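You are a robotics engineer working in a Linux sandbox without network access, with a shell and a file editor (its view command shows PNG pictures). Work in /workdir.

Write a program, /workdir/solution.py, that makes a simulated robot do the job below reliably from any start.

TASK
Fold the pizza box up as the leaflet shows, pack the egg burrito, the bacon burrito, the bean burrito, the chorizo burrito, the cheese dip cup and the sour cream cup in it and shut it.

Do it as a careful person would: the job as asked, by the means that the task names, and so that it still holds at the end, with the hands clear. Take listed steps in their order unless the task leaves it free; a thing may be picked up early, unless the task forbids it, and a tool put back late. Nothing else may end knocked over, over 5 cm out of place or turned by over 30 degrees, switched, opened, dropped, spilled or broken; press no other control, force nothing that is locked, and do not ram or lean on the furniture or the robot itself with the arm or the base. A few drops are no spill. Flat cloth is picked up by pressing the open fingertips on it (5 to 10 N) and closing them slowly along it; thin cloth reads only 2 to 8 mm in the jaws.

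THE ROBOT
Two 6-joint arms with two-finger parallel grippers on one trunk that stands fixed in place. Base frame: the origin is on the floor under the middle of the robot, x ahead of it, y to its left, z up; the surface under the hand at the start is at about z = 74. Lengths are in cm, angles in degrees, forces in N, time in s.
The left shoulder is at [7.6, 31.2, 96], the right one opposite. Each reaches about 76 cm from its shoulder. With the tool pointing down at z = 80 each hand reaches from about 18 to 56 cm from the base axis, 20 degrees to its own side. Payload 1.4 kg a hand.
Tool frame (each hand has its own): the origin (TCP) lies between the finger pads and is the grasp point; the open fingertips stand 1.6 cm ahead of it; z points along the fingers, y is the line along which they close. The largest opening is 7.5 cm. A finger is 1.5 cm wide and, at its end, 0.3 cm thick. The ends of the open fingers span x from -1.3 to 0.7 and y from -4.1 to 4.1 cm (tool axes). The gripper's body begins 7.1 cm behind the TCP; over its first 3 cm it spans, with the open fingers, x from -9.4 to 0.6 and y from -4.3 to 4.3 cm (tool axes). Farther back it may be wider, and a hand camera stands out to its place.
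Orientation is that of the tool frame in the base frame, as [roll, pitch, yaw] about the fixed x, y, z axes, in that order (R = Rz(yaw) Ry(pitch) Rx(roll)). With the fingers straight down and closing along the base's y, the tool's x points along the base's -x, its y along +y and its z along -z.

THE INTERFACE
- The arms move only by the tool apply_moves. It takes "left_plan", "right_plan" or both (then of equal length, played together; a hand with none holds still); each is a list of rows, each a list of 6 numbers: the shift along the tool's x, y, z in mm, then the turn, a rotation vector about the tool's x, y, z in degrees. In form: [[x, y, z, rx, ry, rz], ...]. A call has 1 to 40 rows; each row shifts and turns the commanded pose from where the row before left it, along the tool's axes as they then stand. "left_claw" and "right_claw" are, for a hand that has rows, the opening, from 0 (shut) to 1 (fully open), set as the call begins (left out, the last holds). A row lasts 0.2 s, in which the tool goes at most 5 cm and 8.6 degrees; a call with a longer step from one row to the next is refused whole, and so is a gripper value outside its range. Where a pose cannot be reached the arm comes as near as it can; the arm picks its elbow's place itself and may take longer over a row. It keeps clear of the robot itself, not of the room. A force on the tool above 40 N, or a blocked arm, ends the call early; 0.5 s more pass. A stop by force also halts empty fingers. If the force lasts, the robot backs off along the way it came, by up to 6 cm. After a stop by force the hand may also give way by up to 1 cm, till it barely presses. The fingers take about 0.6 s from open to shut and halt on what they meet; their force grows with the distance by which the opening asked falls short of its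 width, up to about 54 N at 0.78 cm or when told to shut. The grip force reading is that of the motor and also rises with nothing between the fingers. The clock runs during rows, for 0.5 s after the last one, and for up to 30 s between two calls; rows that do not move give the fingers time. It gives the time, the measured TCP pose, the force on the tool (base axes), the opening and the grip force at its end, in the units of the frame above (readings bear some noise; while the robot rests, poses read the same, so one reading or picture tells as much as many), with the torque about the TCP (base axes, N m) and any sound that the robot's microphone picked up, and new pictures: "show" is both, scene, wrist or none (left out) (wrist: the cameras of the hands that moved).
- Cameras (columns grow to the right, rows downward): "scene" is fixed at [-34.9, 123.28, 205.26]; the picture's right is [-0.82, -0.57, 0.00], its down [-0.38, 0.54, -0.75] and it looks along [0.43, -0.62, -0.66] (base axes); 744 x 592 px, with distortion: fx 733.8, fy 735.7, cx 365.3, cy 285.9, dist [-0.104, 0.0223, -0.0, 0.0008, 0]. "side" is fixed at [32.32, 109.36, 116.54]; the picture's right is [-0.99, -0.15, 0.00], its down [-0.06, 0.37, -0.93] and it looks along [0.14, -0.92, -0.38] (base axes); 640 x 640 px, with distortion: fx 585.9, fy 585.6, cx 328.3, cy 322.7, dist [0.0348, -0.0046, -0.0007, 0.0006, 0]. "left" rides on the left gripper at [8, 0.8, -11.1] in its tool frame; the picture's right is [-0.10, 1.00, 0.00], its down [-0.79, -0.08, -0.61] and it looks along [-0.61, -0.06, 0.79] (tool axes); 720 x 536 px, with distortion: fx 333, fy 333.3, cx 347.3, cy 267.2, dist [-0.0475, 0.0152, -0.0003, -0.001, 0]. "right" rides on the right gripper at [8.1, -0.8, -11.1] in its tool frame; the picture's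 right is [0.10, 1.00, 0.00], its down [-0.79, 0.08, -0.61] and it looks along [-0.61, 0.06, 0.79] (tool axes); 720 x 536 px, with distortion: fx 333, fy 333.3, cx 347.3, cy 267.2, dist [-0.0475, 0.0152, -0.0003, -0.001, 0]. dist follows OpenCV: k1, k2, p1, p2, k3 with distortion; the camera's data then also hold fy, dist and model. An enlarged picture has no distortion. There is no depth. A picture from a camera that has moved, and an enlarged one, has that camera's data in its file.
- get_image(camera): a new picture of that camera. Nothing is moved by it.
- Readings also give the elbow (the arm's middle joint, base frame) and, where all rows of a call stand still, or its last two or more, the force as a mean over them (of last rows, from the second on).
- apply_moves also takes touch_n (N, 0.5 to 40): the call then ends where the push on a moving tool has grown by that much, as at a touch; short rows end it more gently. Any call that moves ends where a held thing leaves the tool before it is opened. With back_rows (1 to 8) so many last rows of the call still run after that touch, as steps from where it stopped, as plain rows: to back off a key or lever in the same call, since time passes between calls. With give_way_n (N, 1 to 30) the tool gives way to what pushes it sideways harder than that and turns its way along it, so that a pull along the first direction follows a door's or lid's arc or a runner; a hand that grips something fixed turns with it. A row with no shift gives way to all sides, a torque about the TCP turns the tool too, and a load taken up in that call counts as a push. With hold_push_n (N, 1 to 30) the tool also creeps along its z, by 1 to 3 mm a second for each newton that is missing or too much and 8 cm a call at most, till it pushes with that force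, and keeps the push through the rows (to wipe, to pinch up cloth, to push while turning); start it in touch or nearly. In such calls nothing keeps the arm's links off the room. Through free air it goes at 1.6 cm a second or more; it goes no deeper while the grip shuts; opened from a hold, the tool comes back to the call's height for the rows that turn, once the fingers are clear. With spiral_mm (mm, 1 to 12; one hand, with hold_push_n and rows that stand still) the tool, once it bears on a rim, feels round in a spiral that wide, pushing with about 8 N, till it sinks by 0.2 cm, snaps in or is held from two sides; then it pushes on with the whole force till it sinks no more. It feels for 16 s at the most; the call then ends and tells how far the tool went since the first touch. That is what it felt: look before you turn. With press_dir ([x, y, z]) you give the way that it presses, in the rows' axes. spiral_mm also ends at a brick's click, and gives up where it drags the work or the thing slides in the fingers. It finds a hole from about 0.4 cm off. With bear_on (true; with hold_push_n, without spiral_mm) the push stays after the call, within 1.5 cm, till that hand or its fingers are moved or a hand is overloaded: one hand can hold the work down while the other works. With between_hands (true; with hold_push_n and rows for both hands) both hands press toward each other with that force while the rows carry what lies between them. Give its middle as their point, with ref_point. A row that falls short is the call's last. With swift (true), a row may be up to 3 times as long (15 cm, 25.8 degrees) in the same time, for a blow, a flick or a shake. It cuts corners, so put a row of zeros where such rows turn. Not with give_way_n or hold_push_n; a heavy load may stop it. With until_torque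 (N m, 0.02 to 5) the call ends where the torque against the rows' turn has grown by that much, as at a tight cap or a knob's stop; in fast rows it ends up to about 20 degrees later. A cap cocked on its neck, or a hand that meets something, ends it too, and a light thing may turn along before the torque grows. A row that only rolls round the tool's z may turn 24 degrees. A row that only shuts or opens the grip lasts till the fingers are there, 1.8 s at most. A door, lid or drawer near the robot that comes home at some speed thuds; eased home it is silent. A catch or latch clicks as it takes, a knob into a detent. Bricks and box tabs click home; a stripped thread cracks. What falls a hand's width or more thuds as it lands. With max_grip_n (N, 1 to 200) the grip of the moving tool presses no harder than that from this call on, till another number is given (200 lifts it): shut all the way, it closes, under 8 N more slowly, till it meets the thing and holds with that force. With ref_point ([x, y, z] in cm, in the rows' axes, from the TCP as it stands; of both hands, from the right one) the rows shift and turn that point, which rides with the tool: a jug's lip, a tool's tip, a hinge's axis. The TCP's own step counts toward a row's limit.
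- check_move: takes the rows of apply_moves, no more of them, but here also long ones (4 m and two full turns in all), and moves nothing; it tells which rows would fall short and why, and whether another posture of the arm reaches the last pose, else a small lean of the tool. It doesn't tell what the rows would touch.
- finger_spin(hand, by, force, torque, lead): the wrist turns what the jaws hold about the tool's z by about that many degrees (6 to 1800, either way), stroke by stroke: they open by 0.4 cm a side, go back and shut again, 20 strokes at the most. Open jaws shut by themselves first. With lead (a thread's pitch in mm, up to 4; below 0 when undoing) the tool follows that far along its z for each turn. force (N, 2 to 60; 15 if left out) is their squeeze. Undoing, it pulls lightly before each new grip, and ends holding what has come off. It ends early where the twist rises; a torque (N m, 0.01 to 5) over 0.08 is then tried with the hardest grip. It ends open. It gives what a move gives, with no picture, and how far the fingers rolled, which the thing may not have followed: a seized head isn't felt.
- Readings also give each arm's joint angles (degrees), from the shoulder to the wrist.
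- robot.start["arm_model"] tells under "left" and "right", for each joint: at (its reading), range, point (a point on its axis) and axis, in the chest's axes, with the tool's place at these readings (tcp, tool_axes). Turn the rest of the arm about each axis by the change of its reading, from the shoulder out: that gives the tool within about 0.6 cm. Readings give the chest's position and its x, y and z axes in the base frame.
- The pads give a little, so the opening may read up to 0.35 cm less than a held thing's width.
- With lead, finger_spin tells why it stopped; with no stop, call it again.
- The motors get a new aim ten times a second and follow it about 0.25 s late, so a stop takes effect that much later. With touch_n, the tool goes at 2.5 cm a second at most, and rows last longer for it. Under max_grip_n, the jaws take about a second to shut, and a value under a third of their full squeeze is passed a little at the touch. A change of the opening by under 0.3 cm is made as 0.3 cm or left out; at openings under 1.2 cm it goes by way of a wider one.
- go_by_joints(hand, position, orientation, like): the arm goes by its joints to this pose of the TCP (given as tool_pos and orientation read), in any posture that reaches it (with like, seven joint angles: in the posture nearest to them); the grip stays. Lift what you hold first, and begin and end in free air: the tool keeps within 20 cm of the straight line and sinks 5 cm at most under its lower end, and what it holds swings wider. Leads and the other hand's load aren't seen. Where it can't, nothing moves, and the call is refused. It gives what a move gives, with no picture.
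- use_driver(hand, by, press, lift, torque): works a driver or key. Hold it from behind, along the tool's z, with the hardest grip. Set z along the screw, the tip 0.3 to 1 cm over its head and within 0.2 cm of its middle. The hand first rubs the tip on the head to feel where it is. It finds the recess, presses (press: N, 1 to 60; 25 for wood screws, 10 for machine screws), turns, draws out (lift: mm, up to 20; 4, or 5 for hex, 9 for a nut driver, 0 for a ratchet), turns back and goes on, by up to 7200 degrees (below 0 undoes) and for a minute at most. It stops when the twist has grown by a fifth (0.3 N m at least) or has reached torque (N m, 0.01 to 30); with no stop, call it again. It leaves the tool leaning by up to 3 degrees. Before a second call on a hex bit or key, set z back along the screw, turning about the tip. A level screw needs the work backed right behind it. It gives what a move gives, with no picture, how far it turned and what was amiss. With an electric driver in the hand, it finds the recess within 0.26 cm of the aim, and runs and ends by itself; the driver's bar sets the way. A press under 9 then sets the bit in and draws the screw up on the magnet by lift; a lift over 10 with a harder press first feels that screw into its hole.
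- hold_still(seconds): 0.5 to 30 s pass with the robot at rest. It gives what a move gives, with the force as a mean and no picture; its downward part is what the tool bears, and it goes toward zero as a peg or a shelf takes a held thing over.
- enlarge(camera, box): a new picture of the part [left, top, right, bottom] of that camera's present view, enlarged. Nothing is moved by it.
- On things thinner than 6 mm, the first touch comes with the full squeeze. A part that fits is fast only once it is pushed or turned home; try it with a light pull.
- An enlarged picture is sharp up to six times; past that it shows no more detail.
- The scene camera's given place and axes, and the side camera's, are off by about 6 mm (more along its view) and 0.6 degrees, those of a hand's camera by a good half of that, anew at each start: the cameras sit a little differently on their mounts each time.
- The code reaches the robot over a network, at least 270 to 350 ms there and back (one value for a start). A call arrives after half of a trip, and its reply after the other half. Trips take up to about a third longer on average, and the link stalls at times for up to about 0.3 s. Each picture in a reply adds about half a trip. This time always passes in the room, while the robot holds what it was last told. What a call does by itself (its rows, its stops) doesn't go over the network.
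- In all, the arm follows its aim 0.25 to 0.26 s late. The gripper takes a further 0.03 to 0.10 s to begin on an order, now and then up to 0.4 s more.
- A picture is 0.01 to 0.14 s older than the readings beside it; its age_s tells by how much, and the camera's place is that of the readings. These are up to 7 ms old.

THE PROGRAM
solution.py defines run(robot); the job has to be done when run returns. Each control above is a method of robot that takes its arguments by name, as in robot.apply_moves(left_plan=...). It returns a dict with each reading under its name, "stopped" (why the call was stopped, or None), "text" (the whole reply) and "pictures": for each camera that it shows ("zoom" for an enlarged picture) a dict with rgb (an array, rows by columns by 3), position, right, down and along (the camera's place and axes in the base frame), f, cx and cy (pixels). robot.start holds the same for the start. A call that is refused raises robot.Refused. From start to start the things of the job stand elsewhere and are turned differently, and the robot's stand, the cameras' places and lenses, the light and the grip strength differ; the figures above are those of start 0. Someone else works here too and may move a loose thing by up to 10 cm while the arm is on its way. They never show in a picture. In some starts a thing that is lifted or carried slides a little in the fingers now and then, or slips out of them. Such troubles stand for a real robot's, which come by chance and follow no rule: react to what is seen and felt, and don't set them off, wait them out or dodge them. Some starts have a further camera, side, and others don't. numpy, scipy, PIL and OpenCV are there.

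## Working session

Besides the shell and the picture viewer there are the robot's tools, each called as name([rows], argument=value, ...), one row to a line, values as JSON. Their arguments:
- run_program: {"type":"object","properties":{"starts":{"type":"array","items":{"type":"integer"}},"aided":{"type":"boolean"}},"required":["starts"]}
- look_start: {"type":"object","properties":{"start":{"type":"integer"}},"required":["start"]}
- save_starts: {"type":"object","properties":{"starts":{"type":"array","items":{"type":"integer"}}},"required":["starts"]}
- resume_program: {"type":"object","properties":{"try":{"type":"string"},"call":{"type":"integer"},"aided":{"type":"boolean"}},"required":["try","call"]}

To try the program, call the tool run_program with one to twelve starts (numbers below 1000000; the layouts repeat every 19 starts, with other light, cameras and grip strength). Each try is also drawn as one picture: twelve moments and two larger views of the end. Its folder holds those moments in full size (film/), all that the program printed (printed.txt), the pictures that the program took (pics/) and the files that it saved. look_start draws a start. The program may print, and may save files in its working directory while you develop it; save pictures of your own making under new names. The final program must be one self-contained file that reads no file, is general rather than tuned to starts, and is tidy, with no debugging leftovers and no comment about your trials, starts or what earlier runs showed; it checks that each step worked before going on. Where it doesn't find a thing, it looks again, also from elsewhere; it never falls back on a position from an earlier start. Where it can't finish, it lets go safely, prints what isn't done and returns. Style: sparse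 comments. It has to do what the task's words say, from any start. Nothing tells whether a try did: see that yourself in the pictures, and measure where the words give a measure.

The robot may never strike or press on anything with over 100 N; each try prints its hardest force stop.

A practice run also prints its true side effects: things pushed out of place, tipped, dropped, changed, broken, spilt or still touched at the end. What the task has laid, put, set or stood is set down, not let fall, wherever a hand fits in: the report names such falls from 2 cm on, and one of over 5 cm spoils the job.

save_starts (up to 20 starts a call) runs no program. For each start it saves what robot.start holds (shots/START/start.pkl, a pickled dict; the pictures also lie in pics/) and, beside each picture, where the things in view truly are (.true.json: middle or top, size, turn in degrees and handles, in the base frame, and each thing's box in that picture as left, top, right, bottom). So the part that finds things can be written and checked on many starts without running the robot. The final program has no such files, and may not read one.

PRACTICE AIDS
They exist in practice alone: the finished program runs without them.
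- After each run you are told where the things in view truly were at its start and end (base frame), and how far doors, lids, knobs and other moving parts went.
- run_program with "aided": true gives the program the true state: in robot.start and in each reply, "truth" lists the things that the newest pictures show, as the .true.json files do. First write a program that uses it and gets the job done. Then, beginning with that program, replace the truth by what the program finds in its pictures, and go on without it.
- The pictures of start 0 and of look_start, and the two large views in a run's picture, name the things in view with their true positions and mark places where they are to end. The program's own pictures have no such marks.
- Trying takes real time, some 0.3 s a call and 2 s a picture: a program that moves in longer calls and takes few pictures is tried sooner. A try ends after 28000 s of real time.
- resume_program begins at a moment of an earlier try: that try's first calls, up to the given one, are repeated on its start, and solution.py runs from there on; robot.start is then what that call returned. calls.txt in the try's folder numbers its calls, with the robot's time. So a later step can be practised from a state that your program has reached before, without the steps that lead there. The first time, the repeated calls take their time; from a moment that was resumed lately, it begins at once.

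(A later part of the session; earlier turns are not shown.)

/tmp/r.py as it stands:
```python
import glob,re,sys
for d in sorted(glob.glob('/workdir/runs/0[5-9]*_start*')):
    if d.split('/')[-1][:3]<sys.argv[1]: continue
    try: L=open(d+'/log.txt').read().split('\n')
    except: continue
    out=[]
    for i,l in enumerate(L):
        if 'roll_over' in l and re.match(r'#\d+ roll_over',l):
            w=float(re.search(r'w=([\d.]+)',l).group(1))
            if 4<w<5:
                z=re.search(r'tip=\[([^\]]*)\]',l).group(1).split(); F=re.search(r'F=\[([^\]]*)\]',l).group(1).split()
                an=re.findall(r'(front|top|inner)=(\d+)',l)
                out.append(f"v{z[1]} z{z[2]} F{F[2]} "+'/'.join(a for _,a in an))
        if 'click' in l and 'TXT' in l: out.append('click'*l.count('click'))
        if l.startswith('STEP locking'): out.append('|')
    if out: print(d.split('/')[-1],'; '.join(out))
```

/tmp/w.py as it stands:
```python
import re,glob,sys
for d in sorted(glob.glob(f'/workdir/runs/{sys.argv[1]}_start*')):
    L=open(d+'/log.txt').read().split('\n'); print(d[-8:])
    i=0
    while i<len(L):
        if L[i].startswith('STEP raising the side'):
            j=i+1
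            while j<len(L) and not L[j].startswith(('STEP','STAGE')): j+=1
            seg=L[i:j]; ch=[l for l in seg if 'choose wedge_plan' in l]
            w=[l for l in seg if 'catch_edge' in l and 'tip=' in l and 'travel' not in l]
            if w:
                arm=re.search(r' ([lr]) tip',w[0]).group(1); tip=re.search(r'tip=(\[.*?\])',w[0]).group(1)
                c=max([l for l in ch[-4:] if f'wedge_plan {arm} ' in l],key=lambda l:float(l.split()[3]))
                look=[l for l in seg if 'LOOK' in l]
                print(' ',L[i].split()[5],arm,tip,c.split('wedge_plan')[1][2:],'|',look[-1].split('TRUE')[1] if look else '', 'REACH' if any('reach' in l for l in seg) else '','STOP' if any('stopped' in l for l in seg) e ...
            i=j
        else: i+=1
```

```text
truly, at the start (base frame, cm): pizza box middle [45.6, 11.3, 74.1], turned 0.0 degrees; egg burrito middle [49.9, -29.0, 75.8], turned -33.0 degrees; pizza box inside top [45.6, 11.4, 74.3], turned 0.0 degrees; bacon burrito middle [32.6, -22.5, 75.8], turned 73.0 degrees; bean burrito middle [68.9, -12.2, 75.8], turned -152.0 degrees; chorizo burrito middle [71.0, -28.6, 75.8], turned 102.0 degrees; cheese dip cup middle [69.0, 49.9, 75.7], turned 141.0 degrees; sour cream cup middle [44.1, 62.6, 75.7], turned -166.0 degrees; pizza box lid flap middle [45.4, 50.1, 74.1], turned to 0.0 degrees (shut 90.0, open 0.0); pizza box left lid wing middle [33.6, 37.9, 74.1], turned to 0.0 degrees (shut 90.0, open 0.0); pizza box lid middle [45.5, 37.6, 74.1], turned to 0.0 degrees (shut 90.0, open 0.0); pizza box left back ear middle [32.6, 24.5, 74.1], turned to 0.0 degrees (shut 90.0, open 0.0); pizza box right lid wing middle [57.4, 38.0, 74.1], turned to 0.0 degrees (shut 90.0, open 0.0); pizza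 box back wall middle [45.5, 24.7, 74.1], turned to -0.0 degrees (shut 90.0, open 0.0)
truly, at the end (base frame, cm): pizza box middle [39.1, -11.6, 74.1], turned 1.0 degrees; egg burrito middle [35.9, -4.2, 76.1], turned 1.0 degrees; pizza box inside top [39.1, -11.4, 74.3], turned 1.0 degrees; bacon burrito middle [35.9, -8.4, 76.1], turned 1.0 degrees; bean burrito middle [36.5, -12.7, 76.1], turned -179.0 degrees; chorizo burrito middle [35.8, -17.9, 76.1], turned 2.0 degrees; cheese dip cup middle [45.1, -7.2, 76.0], turned 141.0 degrees; sour cream cup middle [45.8, -15.8, 76.0], turned -164.0 degrees; pizza box left front ear middle [32.1, -22.0, 76.9], turned to 89.6 degrees (shut 90.0, open 0.0); pizza box wall top middle [39.3, -21.9, 79.7], turned to 86.1 degrees (shut 90.0, open 0.0); pizza box front wall middle [39.3, -22.2, 76.9], turned to 89.5 degrees (shut 90.0, open 0.0); pizza box inner wall middle [39.3, -21.5, 77.0], turned to 93.4 degrees (shut 90.0, open 0.0); pizza box lid flap middle [39.3, -21.1, 76.7], turned to 85.6 degrees (shut 90.0, open 0.0); pizza box left side middle [28.9, -11.8, 76.9], turned to 89.6 degrees (shut 90.0, open 0.0); pizza box left lid wing middle [29.5, -11.4, 77.1], turned to 94.4 degrees (shut 90.0, open 0.0); pizza box right front ear middle [46.5, -21.7, 76.9], turned to 89.6 degrees (shut 90.0, open 0.0)
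truly, parts that move: pizza box lid flap turns from 90 (shut) to 0 (open) degrees: 0 at the start, 0 to 114.6 on the way, 85.6 at the end; pizza box left lid wing turns from 90 (shut) to 0 (open) degrees: 0 at the start, 0 to 160.5 on the way, 94.4 at the end; pizza box lid turns from 90 (shut) to 0 (open) degrees: 0 at the start, -1.9 to 94 on the way, 94 at the end; pizza box left back ear turns from 90 (shut) to 0 (open) degrees: 0 at the start, -18.2 to 169.5 on the way, 90.6 at the end; pizza box right lid wing turns from 90 (shut) to 0 (open) degrees: 0 at the start, 0 to 163.6 on the way, 89.8 at the end; pizza box back wall turns from 90 (shut) to 0 (open) degrees: -0 at the start, -1.1 to 90.5 on the way, 87.8 at the end; pizza box left side turns from 90 (shut) to 0 (open) degrees: 0 at the start, -0.1 to 142.9 on the way, 89.6 at the end; pizza box right back ear turns from 90 (shut) to 0 (open) degrees: 0 at the start, -13.8 to 167.7 on the way, 89.5 at the end

start 26: the program ran to its end; ended at 2203 s after 864 calls; force stops 2, the hardest at 40 N; side effects: none; picture: runs/083_start26/film.png
truly, at the start (base frame, cm): pizza box middle [46.0, -10.6, 74.1], turned 27.0 degrees; egg burrito middle [34.8, -34.3, 75.8], turned -34.0 degrees; pizza box inside top [45.9, -10.4, 74.3], turned 27.0 degrees; bacon burrito middle [50.4, -41.5, 75.8], turned 116.0 degrees; bean burrito middle [68.3, -18.6, 75.8], turned -134.0 degrees; chorizo burrito middle [65.5, -35.8, 75.8], turned -112.0 degrees; cheese dip cup middle [50.6, 44.7, 75.7], turned -56.0 degrees; sour cream cup middle [58.8, 45.1, 75.7], turned 38.0 degrees; pizza box left side middle [34.5, -16.5, 74.1], turned to 0.0 degrees (shut 90.0, open 0.0); pizza box left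 front ear middle [40.6, -28.2, 74.1], turned to -0.0 degrees (shut 90.0, open 0.0); pizza box left back ear middle [28.5, -4.7, 74.1], turned to 0.0 degrees (shut 90.0, open 0.0); pizza box front wall middle [52.1, -22.5, 74.1], turned to -0.0 degrees (shut 90.0, open 0.0); pizza box wall top middle [53.6, -25.3, 74.1], turned to -0.0 degrees (shut 90.0, open 0.0); pizza box back wall middle [39.9, 1.4, 74.1], turned to -0.0 degrees (shut 90.0, open 0.0); pizza box inner wall middle [54.9, -28.0, 74.1], turned to -0.0 degrees (shut 90.0, open 0.0); pizza box lid flap middle [28.3, 23.9, 74.1], turned to 0.0 degrees (shut 90.0, open 0.0)
truly, at the end (base frame, cm): pizza box middle [37.8, -12.1, 74.1], turned 0.0 degrees; egg burrito middle [35.1, -4.2, 76.1], turned 0.0 degrees; pizza box inside top [37.8, -12.0, 74.3], turned 0.0 degrees; bacon burrito middle [34.8, -8.5, 76.1], turned -179.0 degrees; bean burrito middle [34.6, -12.9, 76.1], turned -177.0 degrees; chorizo burrito middle [34.0, -17.8, 76.1], turned -179.0 degrees; cheese dip cup middle [43.8, -7.6, 76.0], turned -60.0 degrees; sour cream cup middle [44.3, -16.8, 76.0], turned 87.0 degrees; pizza box left front ear middle [30.6, -22.5, 76.9], turned to 89.6 degrees (shut 90.0, open 0.0); pizza box wall top middle [37.9, -22.5, 79.7], turned to 84.2 degrees (shut 90.0, open 0.0); pizza box front wall middle [37.9, -22.8, 76.9], turned to 89.5 degrees (shut 90.0, open 0.0); pizza box inner wall middle [37.9, -22.1, 77.0], turned to 95.0 degrees (shut 90.0, open 0.0); pizza box lid flap middle [37.8, -21.7, 76.7], turned to 86.4 degrees (shut 90.0, open 0.0); pizza box left side middle [27.6, -12.2, 76.9], turned to 89.6 degrees (shut 90.0, open 0.0); pizza box left lid wing middle [28.0, -11.8, 77.1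], turned to 88.1 degrees (shut 90.0, open 0.0); pizza box right front ear middle [45.1, -22.4, 76.9], turned to 89.6 degrees (shut 90.0, open 0.0)
truly, parts that move: pizza box left side turns from 90 (shut) to 0 (open) degrees: 0 at the start, 0 to 142.9 on the way, 89.6 at the end; pizza box left front ear turns from 90 (shut) to 0 (open) degrees: -0 at the start, -18.1 to 147.7 on the way, 89.6 at the end; pizza box left back ear turns from 90 (shut) to 0 (open) degrees: 0 at the start, -18.1 to 168.7 on the way, 90.6 at the end; pizza box front wall turns from 90 (shut) to 0 (open) degrees: -0 at the start, -0 to 94 on the way, 89.5 at the end; pizza box wall top turns from 90 (shut) to 0 (open) degrees: -0 at the start, -4 to 84.3 on the way, 84.2 at the end; pizza box back wall turns from 90 (shut) to 0 (open) degrees: -0 at the start, -1.4 to 90.4 on the way, 88.4 at the end; pizza box inner wall turns from 90 (shut) to 0 (open) degrees: -0 at the start, -0 to 126.9 on the way, 95 at the end; pizza box lid flap turns from 90 (shut) to 0 (open) degrees: 0 at the start, 0 to 116.1 on the way, 86.4 at the end
locking the front wall: a stop made both hands give way
locking the front wall: a stop made both hands give way
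packing the bean burrito: the bean burrito did not get to its place
packing the sour cream cup: the left hand has no room

start 28: the program ran to its end; ended at 827 s after 309 calls; force stops 0; side effects: none; picture: runs/083_start28/film.png
truly, at the start (base frame, cm): pizza box middle [40.2, 9.0, 74.1], turned 7.0 degrees; egg burrito middle [34.5, -23.3, 75.8], turned 88.0 degrees; pizza box inside top [40.2, 9.2, 74.3], turned 7.0 degrees; bacon burrito middle [40.3, -34.7, 75.8], turned -174.0 degrees; bean burrito middle [53.6, -25.6, 75.8], turned -83.0 degrees; chorizo burrito middle [66.8, -27.0, 75.8], turned 76.0 degrees; cheese dip cup middle [55.1, 55.4, 75.7], turned -165.0 degrees; sour cream cup middle [65.9, 39.5, 75.7], turned 2.0 degrees; pizza box lid flap middle [35.5, 47.5, 74.1], turned to 0.0 degrees (shut 90.0, open 0.0); pizza box lid middle [37.0, 35.2, 74.1], turned to 0.0 degrees (shut 90.0, open 0.0); pizza box left lid wing middle [25.2, 34.1, 74.1], turned to 0.0 degrees (shut 90.0, open 0.0); pizza box right lid wing middle [48.8, 37.0, 74.1], turned to 0.0 degrees (shut 90.0, open 0.0); pizza box back wall middle [38.6, 22.4, 74.1], turned to -0.0 degrees (shut 90.0, open 0.0); pizza box left back ear middle [25.8, 20.6, 74.1], turned to 0.0 degrees (shut 90.0, open 0.0); pizza box right back ear middle [51.4, 23.8, 74.1], turned to 0.0 degrees (shut 90.0, open 0.0)
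truly, at the end (base frame, cm): pizza box middle [44.1, -4.4, 74.1], turned -10.0 degrees; egg burrito middle [43.4, -43.5, 75.8], turned -1.0 degrees; pizza box inside top [44.1, -4.2, 74.3], turned -10.0 degrees; bacon burrito middle [40.3, -34.7, 75.8], turned -174.0 degrees; bean burrito middle [55.0, -37.5, 75.8], turned -60.0 degrees; chorizo burrito middle [66.8, -27.0, 75.8], turned 76.0 degrees; cheese dip cup middle [55.1, 55.4, 75.7], turned -165.0 degrees; sour cream cup middle [65.9, 39.5, 75.7], turned 2.0 degrees; pizza box left side middle [31.3, -2.2, 74.2], turned to 0.0 degrees (shut 90.0, open 0.0); pizza box left front ear middle [29.1, -15.3, 74.2], turned to 0.4 degrees (shut 90.0, open 0.0); pizza box left back ear middle [33.6, 10.8, 74.2], turned to 0.8 degrees (shut 90.0, open 0.0); pizza box front wall middle [41.8, -17.6, 74.2], turned to 0.0 degrees (shut 90.0, open 0.0); pizza box left lid wing middle [36.8, 23.9, 74.2], turned to 0.1 degrees (shut 90.0, open 0.0); pizza box wall top middle [41.3, -20.7, 74.2], turned to -0.0 degrees (shut 90.0, open 0.0); pizza box inner wall middle [40.8, -23.7, 74.2], turned to 0.0 degrees (shut 90.0, open 0.0); pizza box lid flap middle [50.5, 33.8, 74.2], turned to 0.0 degrees (shut 90.0, open 0.0)
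truly, parts that move: pizza box lid flap turns from 90 (shut) to 0 (open) degrees: 0 at the start, 0 to 0 on the way, 0 at the end; pizza box lid turns from 90 (shut) to 0 (open) degrees: 0 at the start, -0.1 to 0 on the way, -0 at the end; pizza box left lid wing turns from 90 (shut) to 0 (open) degrees: 0 at the start, 0 to 0.1 on the way, 0.1 at the end; pizza box right lid wing turns from 90 (shut) to 0 (open) degrees: 0 at the start, 0 to 0.1 on the way, 0.1 at the end; pizza box back wall turns from 90 (shut) to 0 (open) degrees: -0 at the start, -0.4 to 0.1 on the way, 0 at the end; pizza box left back ear turns from 90 (shut) to 0 (open) degrees: 0 at the start, 0 to 0.8 on the way, 0.8 at the end; pizza box right back ear turns from 90 (shut) to 0 (open) degrees: 0 at the start, -0.5 to 0.2 on the way, -0.4 at the end; pizza box left side turns from 90 (shut) to 0 (open) degrees: 0 at the start, -0.2 to 0.7 on the way, 0 at the end
gave up raising the side walls

start 30: the program ran to its end; ended at 1904 s after 747 calls; force stops 0; side effects: none; picture: runs/083_start30/film.png
truly, at the start (base frame, cm): pizza box middle [45.9, 1.7, 74.1], turned -24.0 degrees; egg burrito middle [33.5, -32.1, 75.8], turned -151.0 degrees; pizza box inside top [45.9, 1.9, 74.3], turned -24.0 degrees; bacon burrito middle [51.9, -32.1, 75.8], turned -80.0 degrees; bean burrito middle [65.1, -29.6, 75.8], turned -48.0 degrees; chorizo burrito middle [64.9, -11.2, 75.8], turned -90.0 degrees; cheese dip cup middle [60.4, 50.1, 75.7], turned 14.0 degrees; sour cream cup middle [44.2, 55.6, 75.7], turned -98.0 degrees; pizza box left lid wing middle [45.6, 30.9, 74.1], turned to 0.0 degrees (shut 90.0, open 0.0); pizza box left back ear middle [39.3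, 19.0, 74.1], turned to 0.0 degrees (shut 90.0, open 0.0); pizza box inner wall middle [38.0, -16.2, 74.1], turned to -0.0 degrees (shut 90.0, open 0.0); pizza box lid flap middle [61.3, 37.2, 74.1], turned to 0.0 degrees (shut 90.0, open 0.0); pizza box lid middle [56.4, 25.8, 74.1], turned to 0.0 degrees (shut 90.0, open 0.0); pizza box wall top middle [39.3, -13.4, 74.1], turned to -0.0 degrees (shut 90.0, open 0.0)
truly, at the end (base frame, cm): pizza box middle [37.8, -11.3, 74.1], turned 1.0 degrees; egg burrito middle [34.6, -3.5, 76.1], turned -179.0 degrees; pizza box inside top [37.8, -11.1, 74.3], turned 1.0 degrees; bacon burrito middle [34.9, -8.1, 76.1], turned 178.0 degrees; bean burrito middle [34.8, -13.2, 76.1], turned 0.0 degrees; chorizo burrito middle [35.1, -18.6, 76.1], turned 1.0 degrees; cheese dip cup middle [43.6, -6.8, 76.0], turned -117.0 degrees; sour cream cup middle [44.6, -15.8, 76.0], turned 127.0 degrees; pizza box wall top middle [38.0, -21.6, 79.7], turned to 88.4 degrees (shut 90.0, open 0.0); pizza box left front ear middle [30.7, -21.7, 76.9], turned to 89.6 degrees (shut 90.0, open 0.0); pizza box front wall middle [38.0, -21.9, 76.9], turned to 89.5 degrees (shut 90.0, open 0.0); pizza box inner wall middle [38.0, -21.2, 77.0], turned to 90.9 degrees (shut 90.0, open 0.0); pizza box lid flap middle [38.0, -20.8, 76.7], turned to 85.8 degrees (shut 90.0, open 0.0); pizza box lid middle [37.8, -10.6, 79.3], turned to 94.0 degrees (shut 90.0, open 0.0); pizza box right front ear middle [45.2, -21.5, 76.9], turned to 89.6 degrees (shut 90.0, open 0.0); pizza box left lid wing middle [28.1, -11.0, 77.1], turned to 90.2 degrees (shut 90.0, open 0.0)
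truly, parts that move: pizza box left lid wing turns from 90 (shut) to 0 (open) degrees: 0 at the start, 0 to 162.4 on the way, 90.2 at the end; pizza box left back ear turns from 90 (shut) to 0 (open) degrees: 0 at the start, -16.2 to 169.6 on the way, 91 at the end; pizza box inner wall turns from 90 (shut) to 0 (open) degrees: -0 at the start, -0 to 122.2 on the way, 90.9 at the end; pizza box lid flap turns from 90 (shut) to 0 (open) degrees: 0 at the start, -0.4 to 103.2 on the way, 85.8 at the end; pizza box lid turns from 90 (shut) to 0 (open) degrees: 0 at the start, -4.3 to 94 on the way, 94 at the end; pizza box wall top turns from 90 (shut) to 0 (open) degrees: -0 at the start, -0.1 to 89 on the way, 88.4 at the end; pizza box left side turns from 90 (shut) to 0 (open) degrees: 0 at the start, 0 to 142.2 on the way, 89.6 at the end; pizza box back wall turns from 90 (shut) to 0 (open) degrees: -0 at the start, -1.4 to 90.4 on the way, 87.8 at the end
packing the bacon burrito: the bacon burrito did not get to its place

start 33: the program ran to its end; ended at 1919 s after 759 calls; force stops 0; side effects: none; picture: runs/083_start33/film.png
truly, at the start (base frame, cm): pizza box middle [50.8, -7.8, 74.1], turned 26.0 degrees; egg burrito middle [34.4, -43.5, 75.8], turned 133.0 degrees; pizza box inside top [50.7, -7.6, 74.3], turned 26.0 degrees; bacon burrito middle [41.2, -57.1, 75.8], turned 165.0 degrees; bean burrito middle [48.6, -40.0, 75.8], turned 153.0 degrees; chorizo burrito middle [70.4, -33.8, 75.8], turned -167.0 degrees; cheese dip cup middle [45.6, 42.3, 75.7], turned -151.0 degrees; sour cream cup middle [68.6, 14.1, 75.7], turned -143.0 degrees; pizza box left front ear middle [45.1, -25.4, 74.1], turned to -0.0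 degrees (shut 90.0, open 0.0); pizza box lid flap middle [33.5, 26.9, 74.1], turned to 0.0 degrees (shut 90.0, open 0.0); pizza box left side middle [39.2, -13.5, 74.1], turned to 0.0 degrees (shut 90.0, open 0.0); pizza box lid middle [39.0, 15.8, 74.1], turned to 0.0 degrees (shut 90.0, open 0.0); pizza box front wall middle [56.7, -19.8, 74.1], turned to -0.0 degrees (shut 90.0, open 0.0); pizza box wall top middle [58.1, -22.6, 74.1], turned to -0.0 degrees (shut 90.0, open 0.0); pizza box right lid wing middle [49.5, 21.4, 74.1], turned to 0.0 degrees (shut 90.0, open 0.0); pizza box inner wall middle [59.5, -25.3, 74.1], turned to -0.0 degrees (shut 90.0, open 0.0)
truly, at the end (base frame, cm): pizza box middle [38.6, -11.3, 74.1], turned -1.0 degrees; egg burrito middle [36.0, -3.2, 76.1], turned -179.0 degrees; pizza box inside top [38.6, -11.2, 74.3], turned -1.0 degrees; bacon burrito middle [36.0, -7.5, 76.1], turned -179.0 degrees; bean burrito middle [36.2, -11.7, 76.1], turned -179.0 degrees; chorizo burrito middle [35.7, -16.7, 76.1], turned 180.0 degrees; cheese dip cup middle [44.5, -7.5, 76.0], turned -61.0 degrees; sour cream cup middle [45.5, -16.7, 76.0], turned -142.0 degrees; pizza box wall top middle [38.5, -21.7, 79.7], turned to 87.5 degrees (shut 90.0, open 0.0); pizza box left front ear middle [31.3, -21.6, 76.9], turned to 89.6 degrees (shut 90.0, open 0.0); pizza box front wall middle [38.5, -22.0, 76.9], turned to 89.5 degrees (shut 90.0, open 0.0); pizza box inner wall middle [38.5, -21.3, 77.0], turned to 91.8 degrees (shut 90.0, open 0.0); pizza box lid flap middle [38.5, -20.9, 76.7], turned to 85.8 degrees (shut 90.0, open 0.0); pizza box lid middle [38.6, -10.6, 79.3], turned to 94.0 degrees (shut 90.0, open 0.0); pizza box right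 front ear middle [45.7, -21.8, 76.9], turned to 89.6 degrees (shut 90.0, open 0.0); pizza box left lid wing middle [29.2, -10.8, 77.1], turned to 96.7 degrees (shut 90.0, open 0.0)
truly, parts that move: pizza box left front ear turns from 90 (shut) to 0 (open) degrees: -0 at the start, -18.8 to 148.3 on the way, 89.6 at the end; pizza box lid flap turns from 90 (shut) to 0 (open) degrees: 0 at the start, 0 to 115.9 on the way, 85.8 at the end; pizza box left side turns from 90 (shut) to 0 (open) degrees: 0 at the start, 0 to 143.2 on the way, 89.6 at the end; pizza box lid turns from 90 (shut) to 0 (open) degrees: 0 at the start, -3.7 to 94 on the way, 94 at the end; pizza box front wall turns from 90 (shut) to 0 (open) degrees: -0 at the start, -0.1 to 95.6 on the way, 89.5 at the end; pizza box wall top turns from 90 (shut) to 0 (open) degrees: -0 at the start, -0 to 87.7 on the way, 87.5 at the end; pizza box right lid wing turns from 90 (shut) to 0 (open) degrees: 0 at the start, 0 to 171.6 on the way, 91 at the end; pizza box inner wall turns from 90 (shut) to 0 (open) degrees: -0 at the start, -0 to 121.9 on the way, 91.8 at the end

start 36: the program ran to its end; ended at 2170 s after 850 calls; force stops 1, the hardest at 40 N; side effects: none; picture: runs/083_start36/film.png
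truly, at the start (base frame, cm): pizza box middle [33.8, -13.8, 74.1], turned -12.0 degrees; egg burrito middle [23.4, -44.1, 75.8], turned 36.0 degrees; pizza box inside top [33.9, -13.6, 74.3], turned -12.0 degrees; bacon burrito middle [38.4, -47.5, 75.8], turned -70.0 degrees; bean burrito middle [50.0, -52.6, 75.8], turned -3.0 degrees; chorizo burrito middle [52.5, -39.3, 75.8], turned -12.0 degrees; cheese dip cup middle [57.6, -3.9, 75.7], turned -128.0 degrees; sour cream cup middle [39.0, 38.5, 75.7], turned 85.0 degrees; pizza box inner wall middle [29.7, -32.9, 74.1], turned to -0.0 degrees (shut 90.0, open 0.0); pizza box wall top middle [30.3, -29.9, 74.1], turned to -0.0 degrees (shut 90.0, open 0.0); pizza box lid flap middle [42.1, 24.1, 74.1], turned to 0.0 degrees (shut 90.0, open 0.0); pizza box front wall middle [31.0, -26.9, 74.1], turned to -0.0 degrees (shut 90.0, open 0.0); pizza box left front ear middle [18.4, -24.0, 74.1], turned to -0.0 degrees (shut 90.0, open 0.0); pizza box right front ear middle [43.6, -29.5, 74.1], turned to -0.0 degrees (shut 90.0, open 0.0); pizza box left lid wing middle [27.9, 14.8, 74.1], turned to 0.0 degrees (shut 90.0, open 0.0); pizza box lid middle [39.4, 11.9, 74.1], turned to 0.0 degrees (shut 90.0, open 0.0)
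truly, at the end (base frame, cm): pizza box middle [39.3, -11.1, 74.1], turned 0.0 degrees; egg burrito middle [36.4, -3.2, 76.1], turned -1.0 degrees; pizza box inside top [39.3, -10.9, 74.3], turned 0.0 degrees; bacon burrito middle [36.2, -7.8, 76.1], turned -1.0 degrees; bean burrito middle [36.6, -12.1, 76.1], turned -2.0 degrees; chorizo burrito middle [36.7, -17.2, 76.1], turned 180.0 degrees; cheese dip cup middle [45.4, -6.8, 76.0], turned -125.0 degrees; sour cream cup middle [45.8, -15.9, 76.0], turned 84.0 degrees; pizza box wall top middle [39.2, -21.4, 79.7], turned to 81.9 degrees (shut 90.0, open 0.0); pizza box left front ear middle [32.0, -21.4, 76.9], turned to 89.6 degrees (shut 90.0, open 0.0); pizza box front wall middle [39.2, -21.8, 76.9], turned to 89.5 degrees (shut 90.0, open 0.0); pizza box inner wall middle [39.2, -21.1, 77.0], turned to 97.3 degrees (shut 90.0, open 0.0); pizza box lid flap middle [39.3, -20.6, 76.7], turned to 86.2 degrees (shut 90.0, open 0.0); pizza box right front ear middle [46.5, -21.5, 76.9], turned to 89.6 degrees (shut 90.0, open 0.0); pizza box lid middle [39.3, -10.4, 79.3], turned to 93.7 degrees (shut 90.0, open 0.0); pizza box left lid wing middle [29.6, -10.6, 77.1], turned to 88.1 degrees (shut 90.0, open 0.0)
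truly, parts that move: pizza box inner wall turns from 90 (shut) to 0 (open) degrees: -0 at the start, -0.1 to 121.6 on the way, 97.3 at the end; pizza box wall top turns from 90 (shut) to 0 (open) degrees: -0 at the start, -0.1 to 81.9 on the way, 81.9 at the end; pizza box lid flap turns from 90 (shut) to 0 (open) degrees: 0 at the start, 0 to 115.5 on the way, 86.2 at the end; pizza box front wall turns from 90 (shut) to 0 (open) degrees: -0 at the start, -0 to 94.5 on the way, 89.5 at the end; pizza box left front ear turns from 90 (shut) to 0 (open) degrees: -0 at the start, -13.3 to 147.1 on the way, 89.6 at the end; pizza box right front ear turns from 90 (shut) to 0 (open) degrees: -0 at the start, -11 to 147.4 on the way, 89.6 at the end; pizza box left lid wing turns from 90 (shut) to 0 (open) degrees: 0 at the start, 0 to 147.3 on the way, 88.1 at the end; pizza box lid turns from 90 (shut) to 0 (open) degrees: 0 at the start, -3.8 to 93.7 on the way, 93.7 at the end
clearing the table: the sour cream cup has moved
raising the side walls: the right hand could not reach its aim
raising the side walls: the left hand could not reach its aim
packing the bacon burrito: the bacon burrito did not get to its place
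packing the bean burrito: the bean burrito did not get to its place
```

```bash
cd /workdir; python3 /tmp/r.py 083 | cut -c1-300; python3 /tmp/w.py 083 | cut -c1-250
```

```text
083_start19 |; |; v-9.4 z5.8 F-18.6 93/60/22; v-20.5 z7.3 F1.3 52/33/9; v-10. z3.6 F-9. 88/43/93; clickclick
083_start22 |; |; v-8.8 z6. F-18.5 93/55/29; v-19.8 z7.2 F1.6 52/30/13; v-9.8 z4. F-10.4 88/39/94; |; v-8.9 z4.9 F-14.1 89/24/86; |; v-10.4 z3. F-6.1 88/32/114; clickclick
083_start26 |; |; v-8.9 z6. F-18.4 93/57/29; v-20. z7.5 F0.2 52/31/12; v-10.1 z3.9 F-10.6 88/42/93; |; v-8.9 z4.7 F-13.2 88/24/86; |; v-10.4 z3.1 F-7.6 89/33/111; clickclick
083_start30 |; |; v-9.2 z5.5 F-16.8 92/54/40; v-20.3 z7.6 F-0.3 52/29/19; v-10.4 z3. F-7.4 88/49/95; clickclick
083_start31 |; |; v-9.1 z6.1 F-19.1 97/60/14; v-20.1 z7.3 F1.2 55/33; v-9.1 z5.2 F-15.4 92/47/52; v-20. z7.4 F0.8 52/33/26; v-10.5 z3.6 F-9.3 88/48/94; clickclick
083_start32 |; |; v-9.2 z6.4 F-19.4 96/60/14; v-20.1 z8. F-2.2 54/32; |; v-9.2 z5.2 F-15.4 87/53/77; v-20.1 z7.5 F0.4 45/32/42; v-10. z3.9 F-9.9 88/41/96; |; v-8.8 z4.6 F-13. 89/24/87; clickclick
083_start33 |; |; v-9.2 z6.1 F-18.9 95/58/19; v-20. z7.4 F1.1 54/32/7; v-10. z4.1 F-11.2 88/39/92; clickclick
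083_start34 |; |; v-9.1 z5.7 F-16.5 92/55/35; v-20. z7.3 F1.2 52/30/16; v-9.9 z3.2 F-7. 88/44/98; clickclick
083_start36 |; |; v-9.1 z6.2 F-18.5 94/58/22; v-20.1 z7.6 F0.4 53/32/9; v-9.9 z4. F-10.9 88/40/91; clickclick
083_start37 |; |; v-9.2 z5.8 F-17.4 92/61/24; v-20.2 z7.4 F0.4 52/34/10; v-10.2 z3.6 F-8.7 88/49/92; clickclick
_start19
  #82 l [-13.7   2.7   1.9]  -0.3 z=[0.21, -0.17, -0.96] x=[-0.03, -0.98, 0.17] |  [47.6 13.1  3. ] t0   
  #110 r [13.5 -6.9  1.8]  -0.1 z=[-0.21, 0.01, -0.98] x=[0.02, 1.0, 0.0] |  [35.7 -4.2  0. ] t0   
  #145 r [13.5 -7.6  1.8]  -0.3 z=[-0.21, -0.09, -0.97] x=[-0.01, 1.0, -0.09] |  [33.4 -4.2 -2. ] t0 fs=73  STOP
  #176 r [-13.7   0.5   2. ]  -0.3 z=[0.25, 0.3, -0.92] x=[-0.09, -0.94, -0.33] |  [43.9 -4.3 -9. ] t0 fs=73  
  #213 r [-13.6   0.5   2. ]  -0.0 z=[0.24, 0.22, -0.94] x=[-0.1, -0.96, -0.25] |  [45.  -4.7 -9. ] t0 fs=72 ns=73  STOP
_start22
  #80 r [13.6  0.9  2.2]  -0.3 z=[-0.18, 0.27, -0.94] x=[-0.13, -0.96, -0.25] |  [32.7 -4.5 -3. ] t0 fs=74  STOP
  #120 l [-13.6  -0.7   1.9]  0.2 z=[0.22, -0.05, -0.97] x=[-0.15, 0.99, -0.09] |  [39.1  1.9 10. ] t0 fs=73 ns=67  
_start26
  #118 l [-13.6   2.9   2. ]  -0.9 z=[0.37, -0.28, -0.89] x=[-0.35, 0.84, -0.41] |  [ 45.1 -10.8  28. ] t0 ns=72  
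  #150 r [13.5 -2.8  1.8]  0.0 z=[-0.21, 0.09, -0.97] x=[0.04, 1.0, 0.09] |  [34.  -4.9 -1. ] t0 fs=34 ns=71  STOP
  #194 r [13.4 -3.5  1.9]  -0.1 z=[-0.21, 0.0, -0.98] x=[0.01, 1.0, 0.0] |  [32.  -5.6 -2. ] t0 fs=70 ns=70  
_start28
  #84 l [13.5  6.4  2.2]  -1.1 z=[-0.16, -0.36, -0.92] x=[-0.15, 0.93, -0.33] |  [33.1  0.6  5. ] t0   
  #121 l [13.5  3.   2.2]  -0.6 z=[-0.17, -0.36, -0.92] x=[-0.15, 0.93, -0.33] |  [30.1  1.7  4. ] t0   
  #147 r [13.4 -6.2  2. ]  -0.3 z=[-0.21, 0.08, -0.97] x=[-0.04, 1.0, 0.09] |  [34.3 -4.   5. ] t0 fs=11  
  #182 r [13.6 -6.9  2.1]  -0.5 z=[-0.21, -0.02, -0.98] x=[-0.08, 1.0, 0.0] |  [33.  -4.3  4. ] t0 fs=73  STOP
  #211 r [-13.6   0.4   2. ]  -0.3 z=[0.25, 0.3, -0.92] x=[-0.1, -0.94, -0.33] |  [44.6 -4.2 -9. ] t0 fs=73  
  #246 r [-13.7  -3.    1.9]  -0.6 z=[0.25, 0.31, -0.92] x=[-0.07, -0.94, -0.33] |  [44.7 -4.5 -8. ] t0 fs=73  
  #270 r [-13.8   0.4   2. ]  -0.3 z=[0.26, 0.3, -0.92] x=[-0.1, -0.94, -0.33] |  [ 44.1  -4.4 -10. ] t0 fs=73  
_start30
  #81 r [-13.5  -6.4   1.7]  -0.5 z=[0.26, 0.07, -0.96] x=[-0.37, -0.91, -0.17] |  [ 46.2   1.5 -24. ] t0 ns=74  STOP
  #115 r [13.4 -2.9  2. ]  0.0 z=[-0.21, 0.09, -0.97] x=[0.01, 1.0, 0.09] |  [34.5 -2.1 -1. ] t0 fs=74 ns=73  STOP
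_start31
  #157 l [-13.4  -0.8   2. ]  0.4 z=[0.22, 0.01, -0.97] x=[-0.42, 0.9, -0.09] |  [43.4  5.7 26. ] t0 ns=72  STOP
  #190 l [13.7  2.8  2.2]  -0.6 z=[-0.01, -0.39, -0.92] x=[-0.5, 0.8, -0.33] |  [43.7  6.1 26. ] t0 fs=66 ns=71  
_start32
  #135 r [13.4  0.8  2. ]  0.2 z=[-0.22, 0.06, -0.97] x=[-0.1, 0.99, 0.09] |  [36.7 -3.8  4. ] t0 fs=74  STOP
  #178 l [-13.5  -0.9   2.1]  0.1 z=[0.22, -0.05, -0.97] x=[-0.16, 0.98, -0.09] |  [38.4  0.8 10. ] t0 ns=74  STOP
_start33
  #85 l [-13.6   6.4   1.9]  -1.7 z=[0.36, -0.29, -0.89] x=[-0.34, 0.84, -0.41] |  [50.1 -7.3 27. ] t0   
  #111 l [-13.6   6.4   1.9]  -1.4 z=[0.37, -0.28, -0.89] x=[-0.36, 0.84, -0.41] |  [48.7 -7.2 28. ] t0   
  #136 l [13.6  3.5  1.7]  0.3 z=[-0.18, -0.1, -0.98] x=[-0.48, 0.87, 0.0] |  [36.4  1.  27. ] t0 fs=68  
  #179 l [-13.5  -0.3   1.9]  -0.3 z=[0.34, -0.2, -0.92] x=[-0.39, 0.86, -0.33] |  [45.1 -3.8 29. ] t0 fs=67 ns=71  
_start34
  #101 l [-13.6  -0.8   2.2]  -0.3 z=[0.35, -0.18, -0.92] x=[-0.45, 0.83, -0.33] |  [41.2 -9.2 33. ] t0   
  #128 l [-13.6  -0.6   1.9]  -0.1 z=[0.31, -0.1, -0.94] x=[-0.5, 0.83, -0.25] |  [41.3 -9.2 33. ] t0 ns=71  
  #161 l [13.3  2.8  2.1]  -0.6 z=[0.03, -0.39, -0.92] x=[-0.59, 0.73, -0.33] |  [39.6 -9.1 32. ] t0 ns=71  STOP
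  #186 l [13.6  6.4  2. ]  -0.5 z=[-0.07, -0.26, -0.96] x=[-0.58, 0.8, -0.17] |  [38.4 -9.5 32. ] t0 fs=69 ns=70  
_start35
  #64 r [13.6 -6.4  2.1]  -0.8 z=[-0.14, 0.29, -0.94] x=[-0.25, -0.94, -0.25] |  [ 34.5   0.2 -16. ] t0   
  #101 r [13.6 -2.8  2.1]  -0.1 z=[-0.15, 0.22, -0.96] x=[-0.31, -0.94, -0.17] |  [ 33.2   0.4 -16. ] t0 fs=72  
  #131 l [-13.8   6.7   1.9]  -3.0 z=[0.26, -0.38, -0.89] x=[-0.07, 0.91, -0.41] |  [48.7  0.1  9. ] t0 fs=71  
  #171 l [-13.7   6.6   2. ]  -2.8 z=[0.26, -0.38, -0.89] x=[-0.07, 0.91, -0.41] |  [47.7  0.5  9. ] t0 fs=71  
  #197 l [-13.8   6.6   1.9]  -2.7 z=[0.25, -0.39, -0.89] x=[-0.06, 0.91, -0.41] |  [48.4  0.4  9. ] t0 fs=71  
  #237 l [-13.7   3.2   2.1]  -5.2 z=[0.26, -0.46, -0.85] x=[-0.04, 0.87, -0.49] |  [47.3  1.1  9. ] t0 fs=71  
  #269 l [-13.8   6.6   2. ]  -2.7 z=[0.25, -0.39, -0.89] x=[-0.06, 0.91, -0.41] |  [48.2  1.3  8. ] t0 fs=71  
_start36
  #111 r [13.6 -0.1  1.9]  0.6 z=[-0.2, 0.04, -0.98] x=[-0.21, -0.98, 0.0] |  [ 33.2 -13.5 -13. ] t0 fs=71  
  #139 r [-13.4  -0.2   1.6]  0.6 z=[0.2, -0.04, -0.98] x=[-0.18, -0.98, 0.0] |  [ 40.2  -3.8 -10. ] t0   
  #178 r [-13.4  -3.6   1.7]  0.2 z=[0.2, -0.04, -0.98] x=[-0.17, -0.99, 0.0] |  [40.7 -3.7 -9. ] t0 fs=70 REACH 
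  #204 l [-13.5   3.8   1.4]  0.1 z=[0.21, 0.03, -0.98] x=[-0.15, 0.99, 0.0] |  [37.8 -0.7  8. ] t0 fs=70 ns=14  STOP
  #262 l [-13.5  -7.5   2.2]  -1.0 z=[0.24, -0.31, -0.92] x=[-0.07, 0.94, -0.33] |  [38.4 -0.5  8. ] t0 fs=70 ns=73  STOP
_start37
  #81 r [13.6  0.1  1.9]  0.6 z=[-0.21, -0.03, -0.98] x=[-0.14, 0.99, 0.0] |  [29.5 -8.  10. ] t0 fs=72  STOP
  #113 l [-13.5  -0.6   1.9]  0.2 z=[0.22, -0.05, -0.97] x=[-0.16, 0.98, -0.09] |  [38.8  2.1 12. ] t0 fs=71 ns=73  STOP
```

```bash
cd /workdir; dev/lg 083_start35 0:999 'STEP|LOOK|AIM|PRINT|TXT|STOP|GAVE|spot|TUNE|choose wedge' | cut -c1-200; dev/lg 083_start28 0:999 'STEP|LOOK|AIM|PRINT|TXT|STOP|GAVE|spot|TUNE' | cut -c1-200
```

```text
== 083_start35
TUNE True 8 [42.7 -13.9 2.6] [-0.9 -0.8 1.2 1.2 -1.3 -0.6] [0. 0.2 0.4] [10.9 0.9 0. 0. ] [-0.4 -0.8 0.4 1.5 -0.3 4. ] [-0.2 -0.3 -0.4] [-0.1 3.3 0. 0. ] | TRUE [43.3 -14. 2. ] t0
TUNE True 16 [42.8 -13.9 2.5] [-0.7 -0.1 0.4 1.3 -1.1 -0.6] [0. 0.1 0.3] [10.9 0.9 0. 0. ] [-0.7 -0.4 0.2 1.5 -0.4 3.8] [-0.2 -0.3 -0.4] [-0.1 3.3 0. 0. ] | TRUE [43.3 -14. 2. ] t0
STEP clearing the table #48 t=139 cpu=33
STEP raising the side walls #64 t=183 cpu=42
 choose wedge_plan l -87.9 z=[0.2, -0.49, -0.85] x=[0.07, 0.87, -0.49]
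 choose wedge_plan r -75.7 z=[0.21, 0.01, -0.98] x=[-0.04, 1.0, 0.0]
 choose wedge_plan l -320.2 z=[-0.16, -0.51, -0.85] x=[0.14, -0.86, 0.49]
 choose wedge_plan r -216.1 z=[-0.2, 0.49, -0.85] x=[0.07, 0.87, 0.49]
 spot [38. 0. 2.5]
#74 LOOK r [(236, 14), (213, 30)] [37.4 0.6 -11.6] b=[-0. -0. -0.2] | TRUE [37.5 0. -11. ] t0
 choose wedge_plan l -120.6 z=[0.12, -0.37, -0.92] x=[-0.26, -0.91, 0.33]
 choose wedge_plan r -116.9 z=[0.26, 0.3, -0.92] x=[-0.12, -0.93, -0.33]
 choose wedge_plan l -165.2 z=[-0.28, -0.45, -0.85] x=[-0.07, -0.87, 0.49]
 choose wedge_plan r -0.8 z=[-0.14, 0.29, -0.94] x=[-0.25, -0.94, -0.25]
#77 AIM r [(92, 77)] [37.2 1. -11. ] b=[0. -0. -0.2] | TRUE [37.5 0. -11. ] t0
#101 LOOK r [(217, 14), (274, 5)] [34.3 0.7 -16. ] b=[0. 0. -0.1] | TRUE [34.5 0.2 -16. ] t0
STEP raising the side walls #101 t=283 cpu=54
 choose wedge_plan l -181.3 z=[0.04, -0.53, -0.85] x=[-0.34, -0.8, 0.49]
 choose wedge_plan r -219.7 z=[0.24, 0.11, -0.96] x=[-0.24, -0.96, -0.17]
 choose wedge_plan l -84.7 z=[-0.31, -0.43, -0.85] x=[-0.14, -0.86, 0.49]
 choose wedge_plan r -0.1 z=[-0.15, 0.22, -0.96] x=[-0.31, -0.94, -0.17]
 choose wedge_plan l -181.3 z=[0.04, -0.53, -0.85] x=[-0.34, -0.8, 0.49]
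 choose wedge_plan r -219.7 z=[0.24, 0.11, -0.96] x=[-0.24, -0.96, -0.17]
 choose wedge_plan l -84.7 z=[-0.31, -0.43, -0.85] x=[-0.14, -0.86, 0.49]
 choose wedge_plan r -0.1 z=[-0.15, 0.22, -0.96] x=[-0.31, -0.94, -0.17]
#104 AIM r [(72, 80)] [34.3 0.7 -16. ] b=[0. 0. -0.1] | TRUE [34.5 0.2 -16. ] t0
#131 LOOK r [(184, 51), (284, 3)] [32.9 1. -16.1] b=[0. 0. 0.] fs=73 | TRUE [33.2 0.4 -16. ] t0 fs=72
STEP raising the side walls #131 t=354 cpu=59
 choose wedge_plan l -217.0 z=[0.03, -0.53, -0.85] x=[-0.34, -0.8, 0.49]
 choose wedge_plan r -279.5 z=[0.22, 0.03, -0.97] x=[-0.26, -0.96, -0.09]
 spot [49. 0. 10.]
#134 AIM l [(75, 24)] [32.6 0.4 -15.8] b=[0. 0. -0.2] fs=73 | TRUE [33.2 0.4 -16. ] t0 fs=72
#144 LOOK l [(256, 5), (241, 2)] [49.4 -0.1 9.7] b=[-0. 0. -0.] fs=74 | TRUE [49.5 -0.3 9. ] t0
 choose wedge_plan l -3.0 z=[0.26, -0.38, -0.89] x=[-0.07, 0.91, -0.41]
 choose wedge_plan r -274.9 z=[0.09, 0.52, -0.85] x=[-0.25, 0.84, 0.49]
#146 AIM l [(157, 21)] [49.1 -0.3 10. ] b=[0. 0. -0.1] fs=72 | TRUE [49.5 -0.3 9. ] t0
#171 LOOK l [(327, 17), (248, 0)] [48.8 0.2 9.9] b=[0. -0. 0.] fs=73 | TRUE [48.7 0.1 9. ] t0 fs=71
STEP raising the side walls #171 t=464 cpu=72
 choose wedge_plan l -2.8 z=[0.26, -0.38, -0.89] x=[-0.07, 0.91, -0.41]
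 choose wedge_plan r -224.6 z=[0.09, 0.52, -0.85] x=[-0.25, 0.84, 0.49]
 spot [49. 0. 10.]
 choose wedge_plan l -2.8 z=[0.26, -0.38, -0.89] x=[-0.07, 0.91, -0.41]
 choose wedge_plan r -224.6 z=[0.09, 0.52, -0.85] x=[-0.25, 0.84, 0.49]
#173 AIM l [(157, 22)] [48.3 0. 10. ] b=[0. 0. -0.1] fs=71 | TRUE [48.7 0.1 9. ] t0
#197 LOOK l [(304, 28), (247, 0)] [47.7 0.5 10.2] b=[0. -0. 0.] fs=73 | TRUE [47.7 0.5 9. ] t0 fs=71
STEP raising the side walls #197 t=532 cpu=81
 choose wedge_plan l -5.0 z=[0.27, -0.46, -0.85] x=[-0.05, 0.87, -0.49]
 choose wedge_plan r -148.0 z=[0.09, 0.52, -0.85] x=[-0.26, 0.83, 0.49]
 spot [49. 0. 10.]
#199 AIM l [(165, 9)] [47.5 0.4 9.9] b=[0. 0. -0.1] fs=73 | TRUE [47.7 0.5 9. ] t0 fs=71
#209 LOOK l [(254, 1), (239, 1)] [48.9 0.4 9.3] b=[0. 0. -0.] fs=74 | TRUE [49. 0.2 9. ] t0
 choose wedge_plan l -2.7 z=[0.25, -0.39, -0.89] x=[-0.06, 0.91, -0.41]
 choose wedge_plan r -219.1 z=[0.1, 0.52, -0.85] x=[-0.24, 0.84, 0.49]
#211 AIM l [(156, 22)] [48.6 0.1 9.4] b=[0. 0. -0.1] fs=71 | TRUE [49. 0.2 9. ] t0
#237 LOOK l [(226, 16), (250, 0)] [48.2 0.5 9.7] b=[-0. 0. 0.] fs=72 | TRUE [48.4 0.4 9. ] t0 fs=71
STEP raising the side walls #237 t=630 cpu=93
 choose wedge_plan l -5.2 z=[0.26, -0.46, -0.85] x=[-0.04, 0.87, -0.49]
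 choose wedge_plan r -172.1 z=[0.09, 0.52, -0.85] x=[-0.25, 0.84, 0.49]
 spot [49. 0. 10.]
 choose wedge_plan l -5.2 z=[0.26, -0.46, -0.85] x=[-0.04, 0.87, -0.49]
 choose wedge_plan r -172.1 z=[0.09, 0.52, -0.85] x=[-0.25, 0.84, 0.49]
#239 AIM l [(153, 16)] [48. 0.3 9.8] b=[0. 0. -0.1] fs=70 | TRUE [48.4 0.4 9. ] t0 fs=71
#269 LOOK l [(226, 13), (233, 4)] [47.1 1.2 9.5] b=[-0. 0. 0.1] fs=72 | TRUE [47.3 1.1 9. ] t0 fs=71
STEP raising the side walls #269 t=698 cpu=102
 choose wedge_plan l -8.7 z=[0.26, -0.46, -0.85] x=[-0.04, 0.87, -0.49]
 choose wedge_plan r -96.9 z=[0.09, 0.52, -0.85] x=[-0.25, 0.84, 0.49]
 spot [49. 0. 10.]
#271 AIM l [(169, 8)] [47.1 1. 9.4] b=[0. 0. -0.1] fs=72 | TRUE [47.3 1.1 9. ] t0 fs=71
#281 LOOK l [(252, 2), (240, 0)] [48.8 0.7 9.3] b=[0. 0. -0.] fs=74 | TRUE [49. 0.5 9. ] t0
 choose wedge_plan l -2.7 z=[0.25, -0.39, -0.89] x=[-0.06, 0.91, -0.41]
 choose wedge_plan r -214.5 z=[0.1, 0.52, -0.85] x=[-0.24, 0.84, 0.49]
#283 AIM l [(155, 22)] [48.5 0.5 9.4] b=[0. 0. -0.1] fs=71 | TRUE [49. 0.5 9. ] t0
#312 LOOK l [(222, 15), (249, 0)] [48. 1.4 9.1] b=[-0. 0. 0.] fs=72 | TRUE [48.2 1.3 8. ] t0 fs=71
STEP raising the side walls #312 t=796 cpu=113
GAVE UP raising the side walls #312
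== 083_start28
TUNE True 8 [41.3 8.8 7. ] [-0.2 -1.2 0.5 -2.5 -1.1 1.7] [-0.6 0.1 1.1] [2.1 7.5 0. 0. ] [-0.5 -0.9 0.3 -1.7 -0.3 1.8] [0. 0. 0.] [14.2 3. 0. 0. ] | TRUE [40.2 9. 7. ] t0
TUNE True 16 [41.6 9. 7.2] [-0.5 -0.5 -0.2 -2.2 -1.1 1.5] [-0.6 0. 1.1] [2.1 7.5 0. 0. ] [-0.7 0.6 -0.9 -1.3 -0.3 1.3] [0. 0.1 0. ] [14.2 3. 0. 0. ] | TRUE [40.2 9. 7. ] t0
STEP clearing the table #49 t=143 cpu=30
STEP clearing the table #69 t=188 cpu=33
STEP raising the side walls #84 t=220 cpu=36
 spot [35.5 0. 7.2]
#94 LOOK l [(156, 25), (232, 19)] [36.3 -1. 5.1] b=[-0. 0. -0.2] | TRUE [34.8 -0.4 5. ] t0
#97 AIM l [(93, 80)] [36.3 -1.2 4.5] b=[0. 0. -0.2] | TRUE [34.8 -0.4 5. ] t0
#121 LOOK l [(147, 15), (141, 55), (128, 52), (138, 3)] [34.5 0.2 4.6] b=[0. -0. 0.] | TRUE [33.1 0.6 5. ] t0
STEP raising the side walls #121 t=336 cpu=54
#124 AIM l [(98, 61)] [34.5 -0.2 4.5] b=[-0. 0. -0.2] | TRUE [33.1 0.6 5. ] t0
#147 LOOK l [(133, 5), (126, 7)] [31.6 0.9 4.3] b=[-0. 0. -0.] | TRUE [30.1 1.7 4. ] t0
STEP raising the side walls #147 t=394 cpu=58
 spot [35.5 -4. 4.3]
#157 LOOK r [(237, 10), (216, 31)] [35.4 -3.1 3.1] b=[0. 0. 0.] | TRUE [34.3 -3.1 3. ] t0
#160 AIM r [(79, 30)] [35.1 -3.3 3.6] b=[0. 0. 0.] | TRUE [34.3 -3.1 3. ] t0
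#182 LOOK r [(297, 9), (194, 41)] [35.4 -4.2 4.9] b=[0. 0. 0.] fs=10 | TRUE [34.3 -4. 5. ] t0 fs=11
STEP raising the side walls #182 t=502 cpu=70
#185 AIM r [(87, 25)] [35.1 -4.4 5.2] b=[0. 0. 0.] fs=9 | TRUE [34.3 -4. 5. ] t0 fs=11
 TXT 201 ['stopped in row 3 (right hand): the held thing left the tool; the commanded pose is now the measured one']
#211 LOOK r [(280, 10), (167, 40)] [34.1 -4.5 3.8] b=[0. 0. 0.1] fs=74 | TRUE [33. -4.3 4. ] t0 fs=73
STEP raising the side walls #211 t=579 cpu=73
 spot [45. -4. -10.]
#213 AIM r [(122, 17)] [34.1 -4.4 3.9] b=[0. -0. -0.] fs=74 | TRUE [33. -4.3 4. ] t0 fs=73
#223 LOOK r [(315, 4), (255, 6)] [45.2 -3.8 -10.2] b=[-0. -0. 0.1] fs=75 | TRUE [43.8 -3.7 -10. ] t0
#225 AIM r [(192, 4)] [45.1 -3.6 -10.2] b=[0. -0. 0.] fs=74 | TRUE [43.8 -3.7 -10. ] t0 fs=73
#246 LOOK r [(289, 3), (305, 3)] [46. -4.4 -8.7] b=[-0. -0. 0.2] fs=74 ns=2 | TRUE [44.6 -4.2 -9. ] t0 fs=73
STEP raising the side walls #246 t=670 cpu=86
#248 AIM r [(201, 4)] [45.8 -4.1 -8.5] b=[0. -0. 0.1] fs=74 ns=2 | TRUE [44.6 -4.2 -9. ] t0 fs=73
#270 LOOK r [(318, 4), (382, 18)] [46.2 -4.7 -8.3] b=[-0. -0. -0.] fs=74 | TRUE [44.7 -4.5 -8. ] t0 fs=73
STEP raising the side walls #270 t=728 cpu=89
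 spot [45. -4. -10.]
#272 AIM r [(81, 12)] [46.1 -5. -8.3] b=[0. 0. 0.1] fs=75 | TRUE [44.7 -4.5 -8. ] t0 fs=73
#282 LOOK r [(277, 8), (310, 3)] [45.8 -4.3 -10.7] b=[0. 0. 0.1] fs=75 | TRUE [44.3 -4.1 -11. ] t0 fs=73
#284 AIM r [(191, 4)] [45.6 -3.9 -10.6] b=[0. -0. 0.] fs=74 | TRUE [44.3 -4.1 -11. ] t0 fs=73
#309 LOOK r [(315, 1), (305, 15)] [45.4 -4.4 -9.7] b=[-0. -0. -0.1] fs=73 | TRUE [44.1 -4.4 -10. ] t0 fs=73
STEP raising the side walls #309 t=826 cpu=102
GAVE UP raising the side walls #309
```

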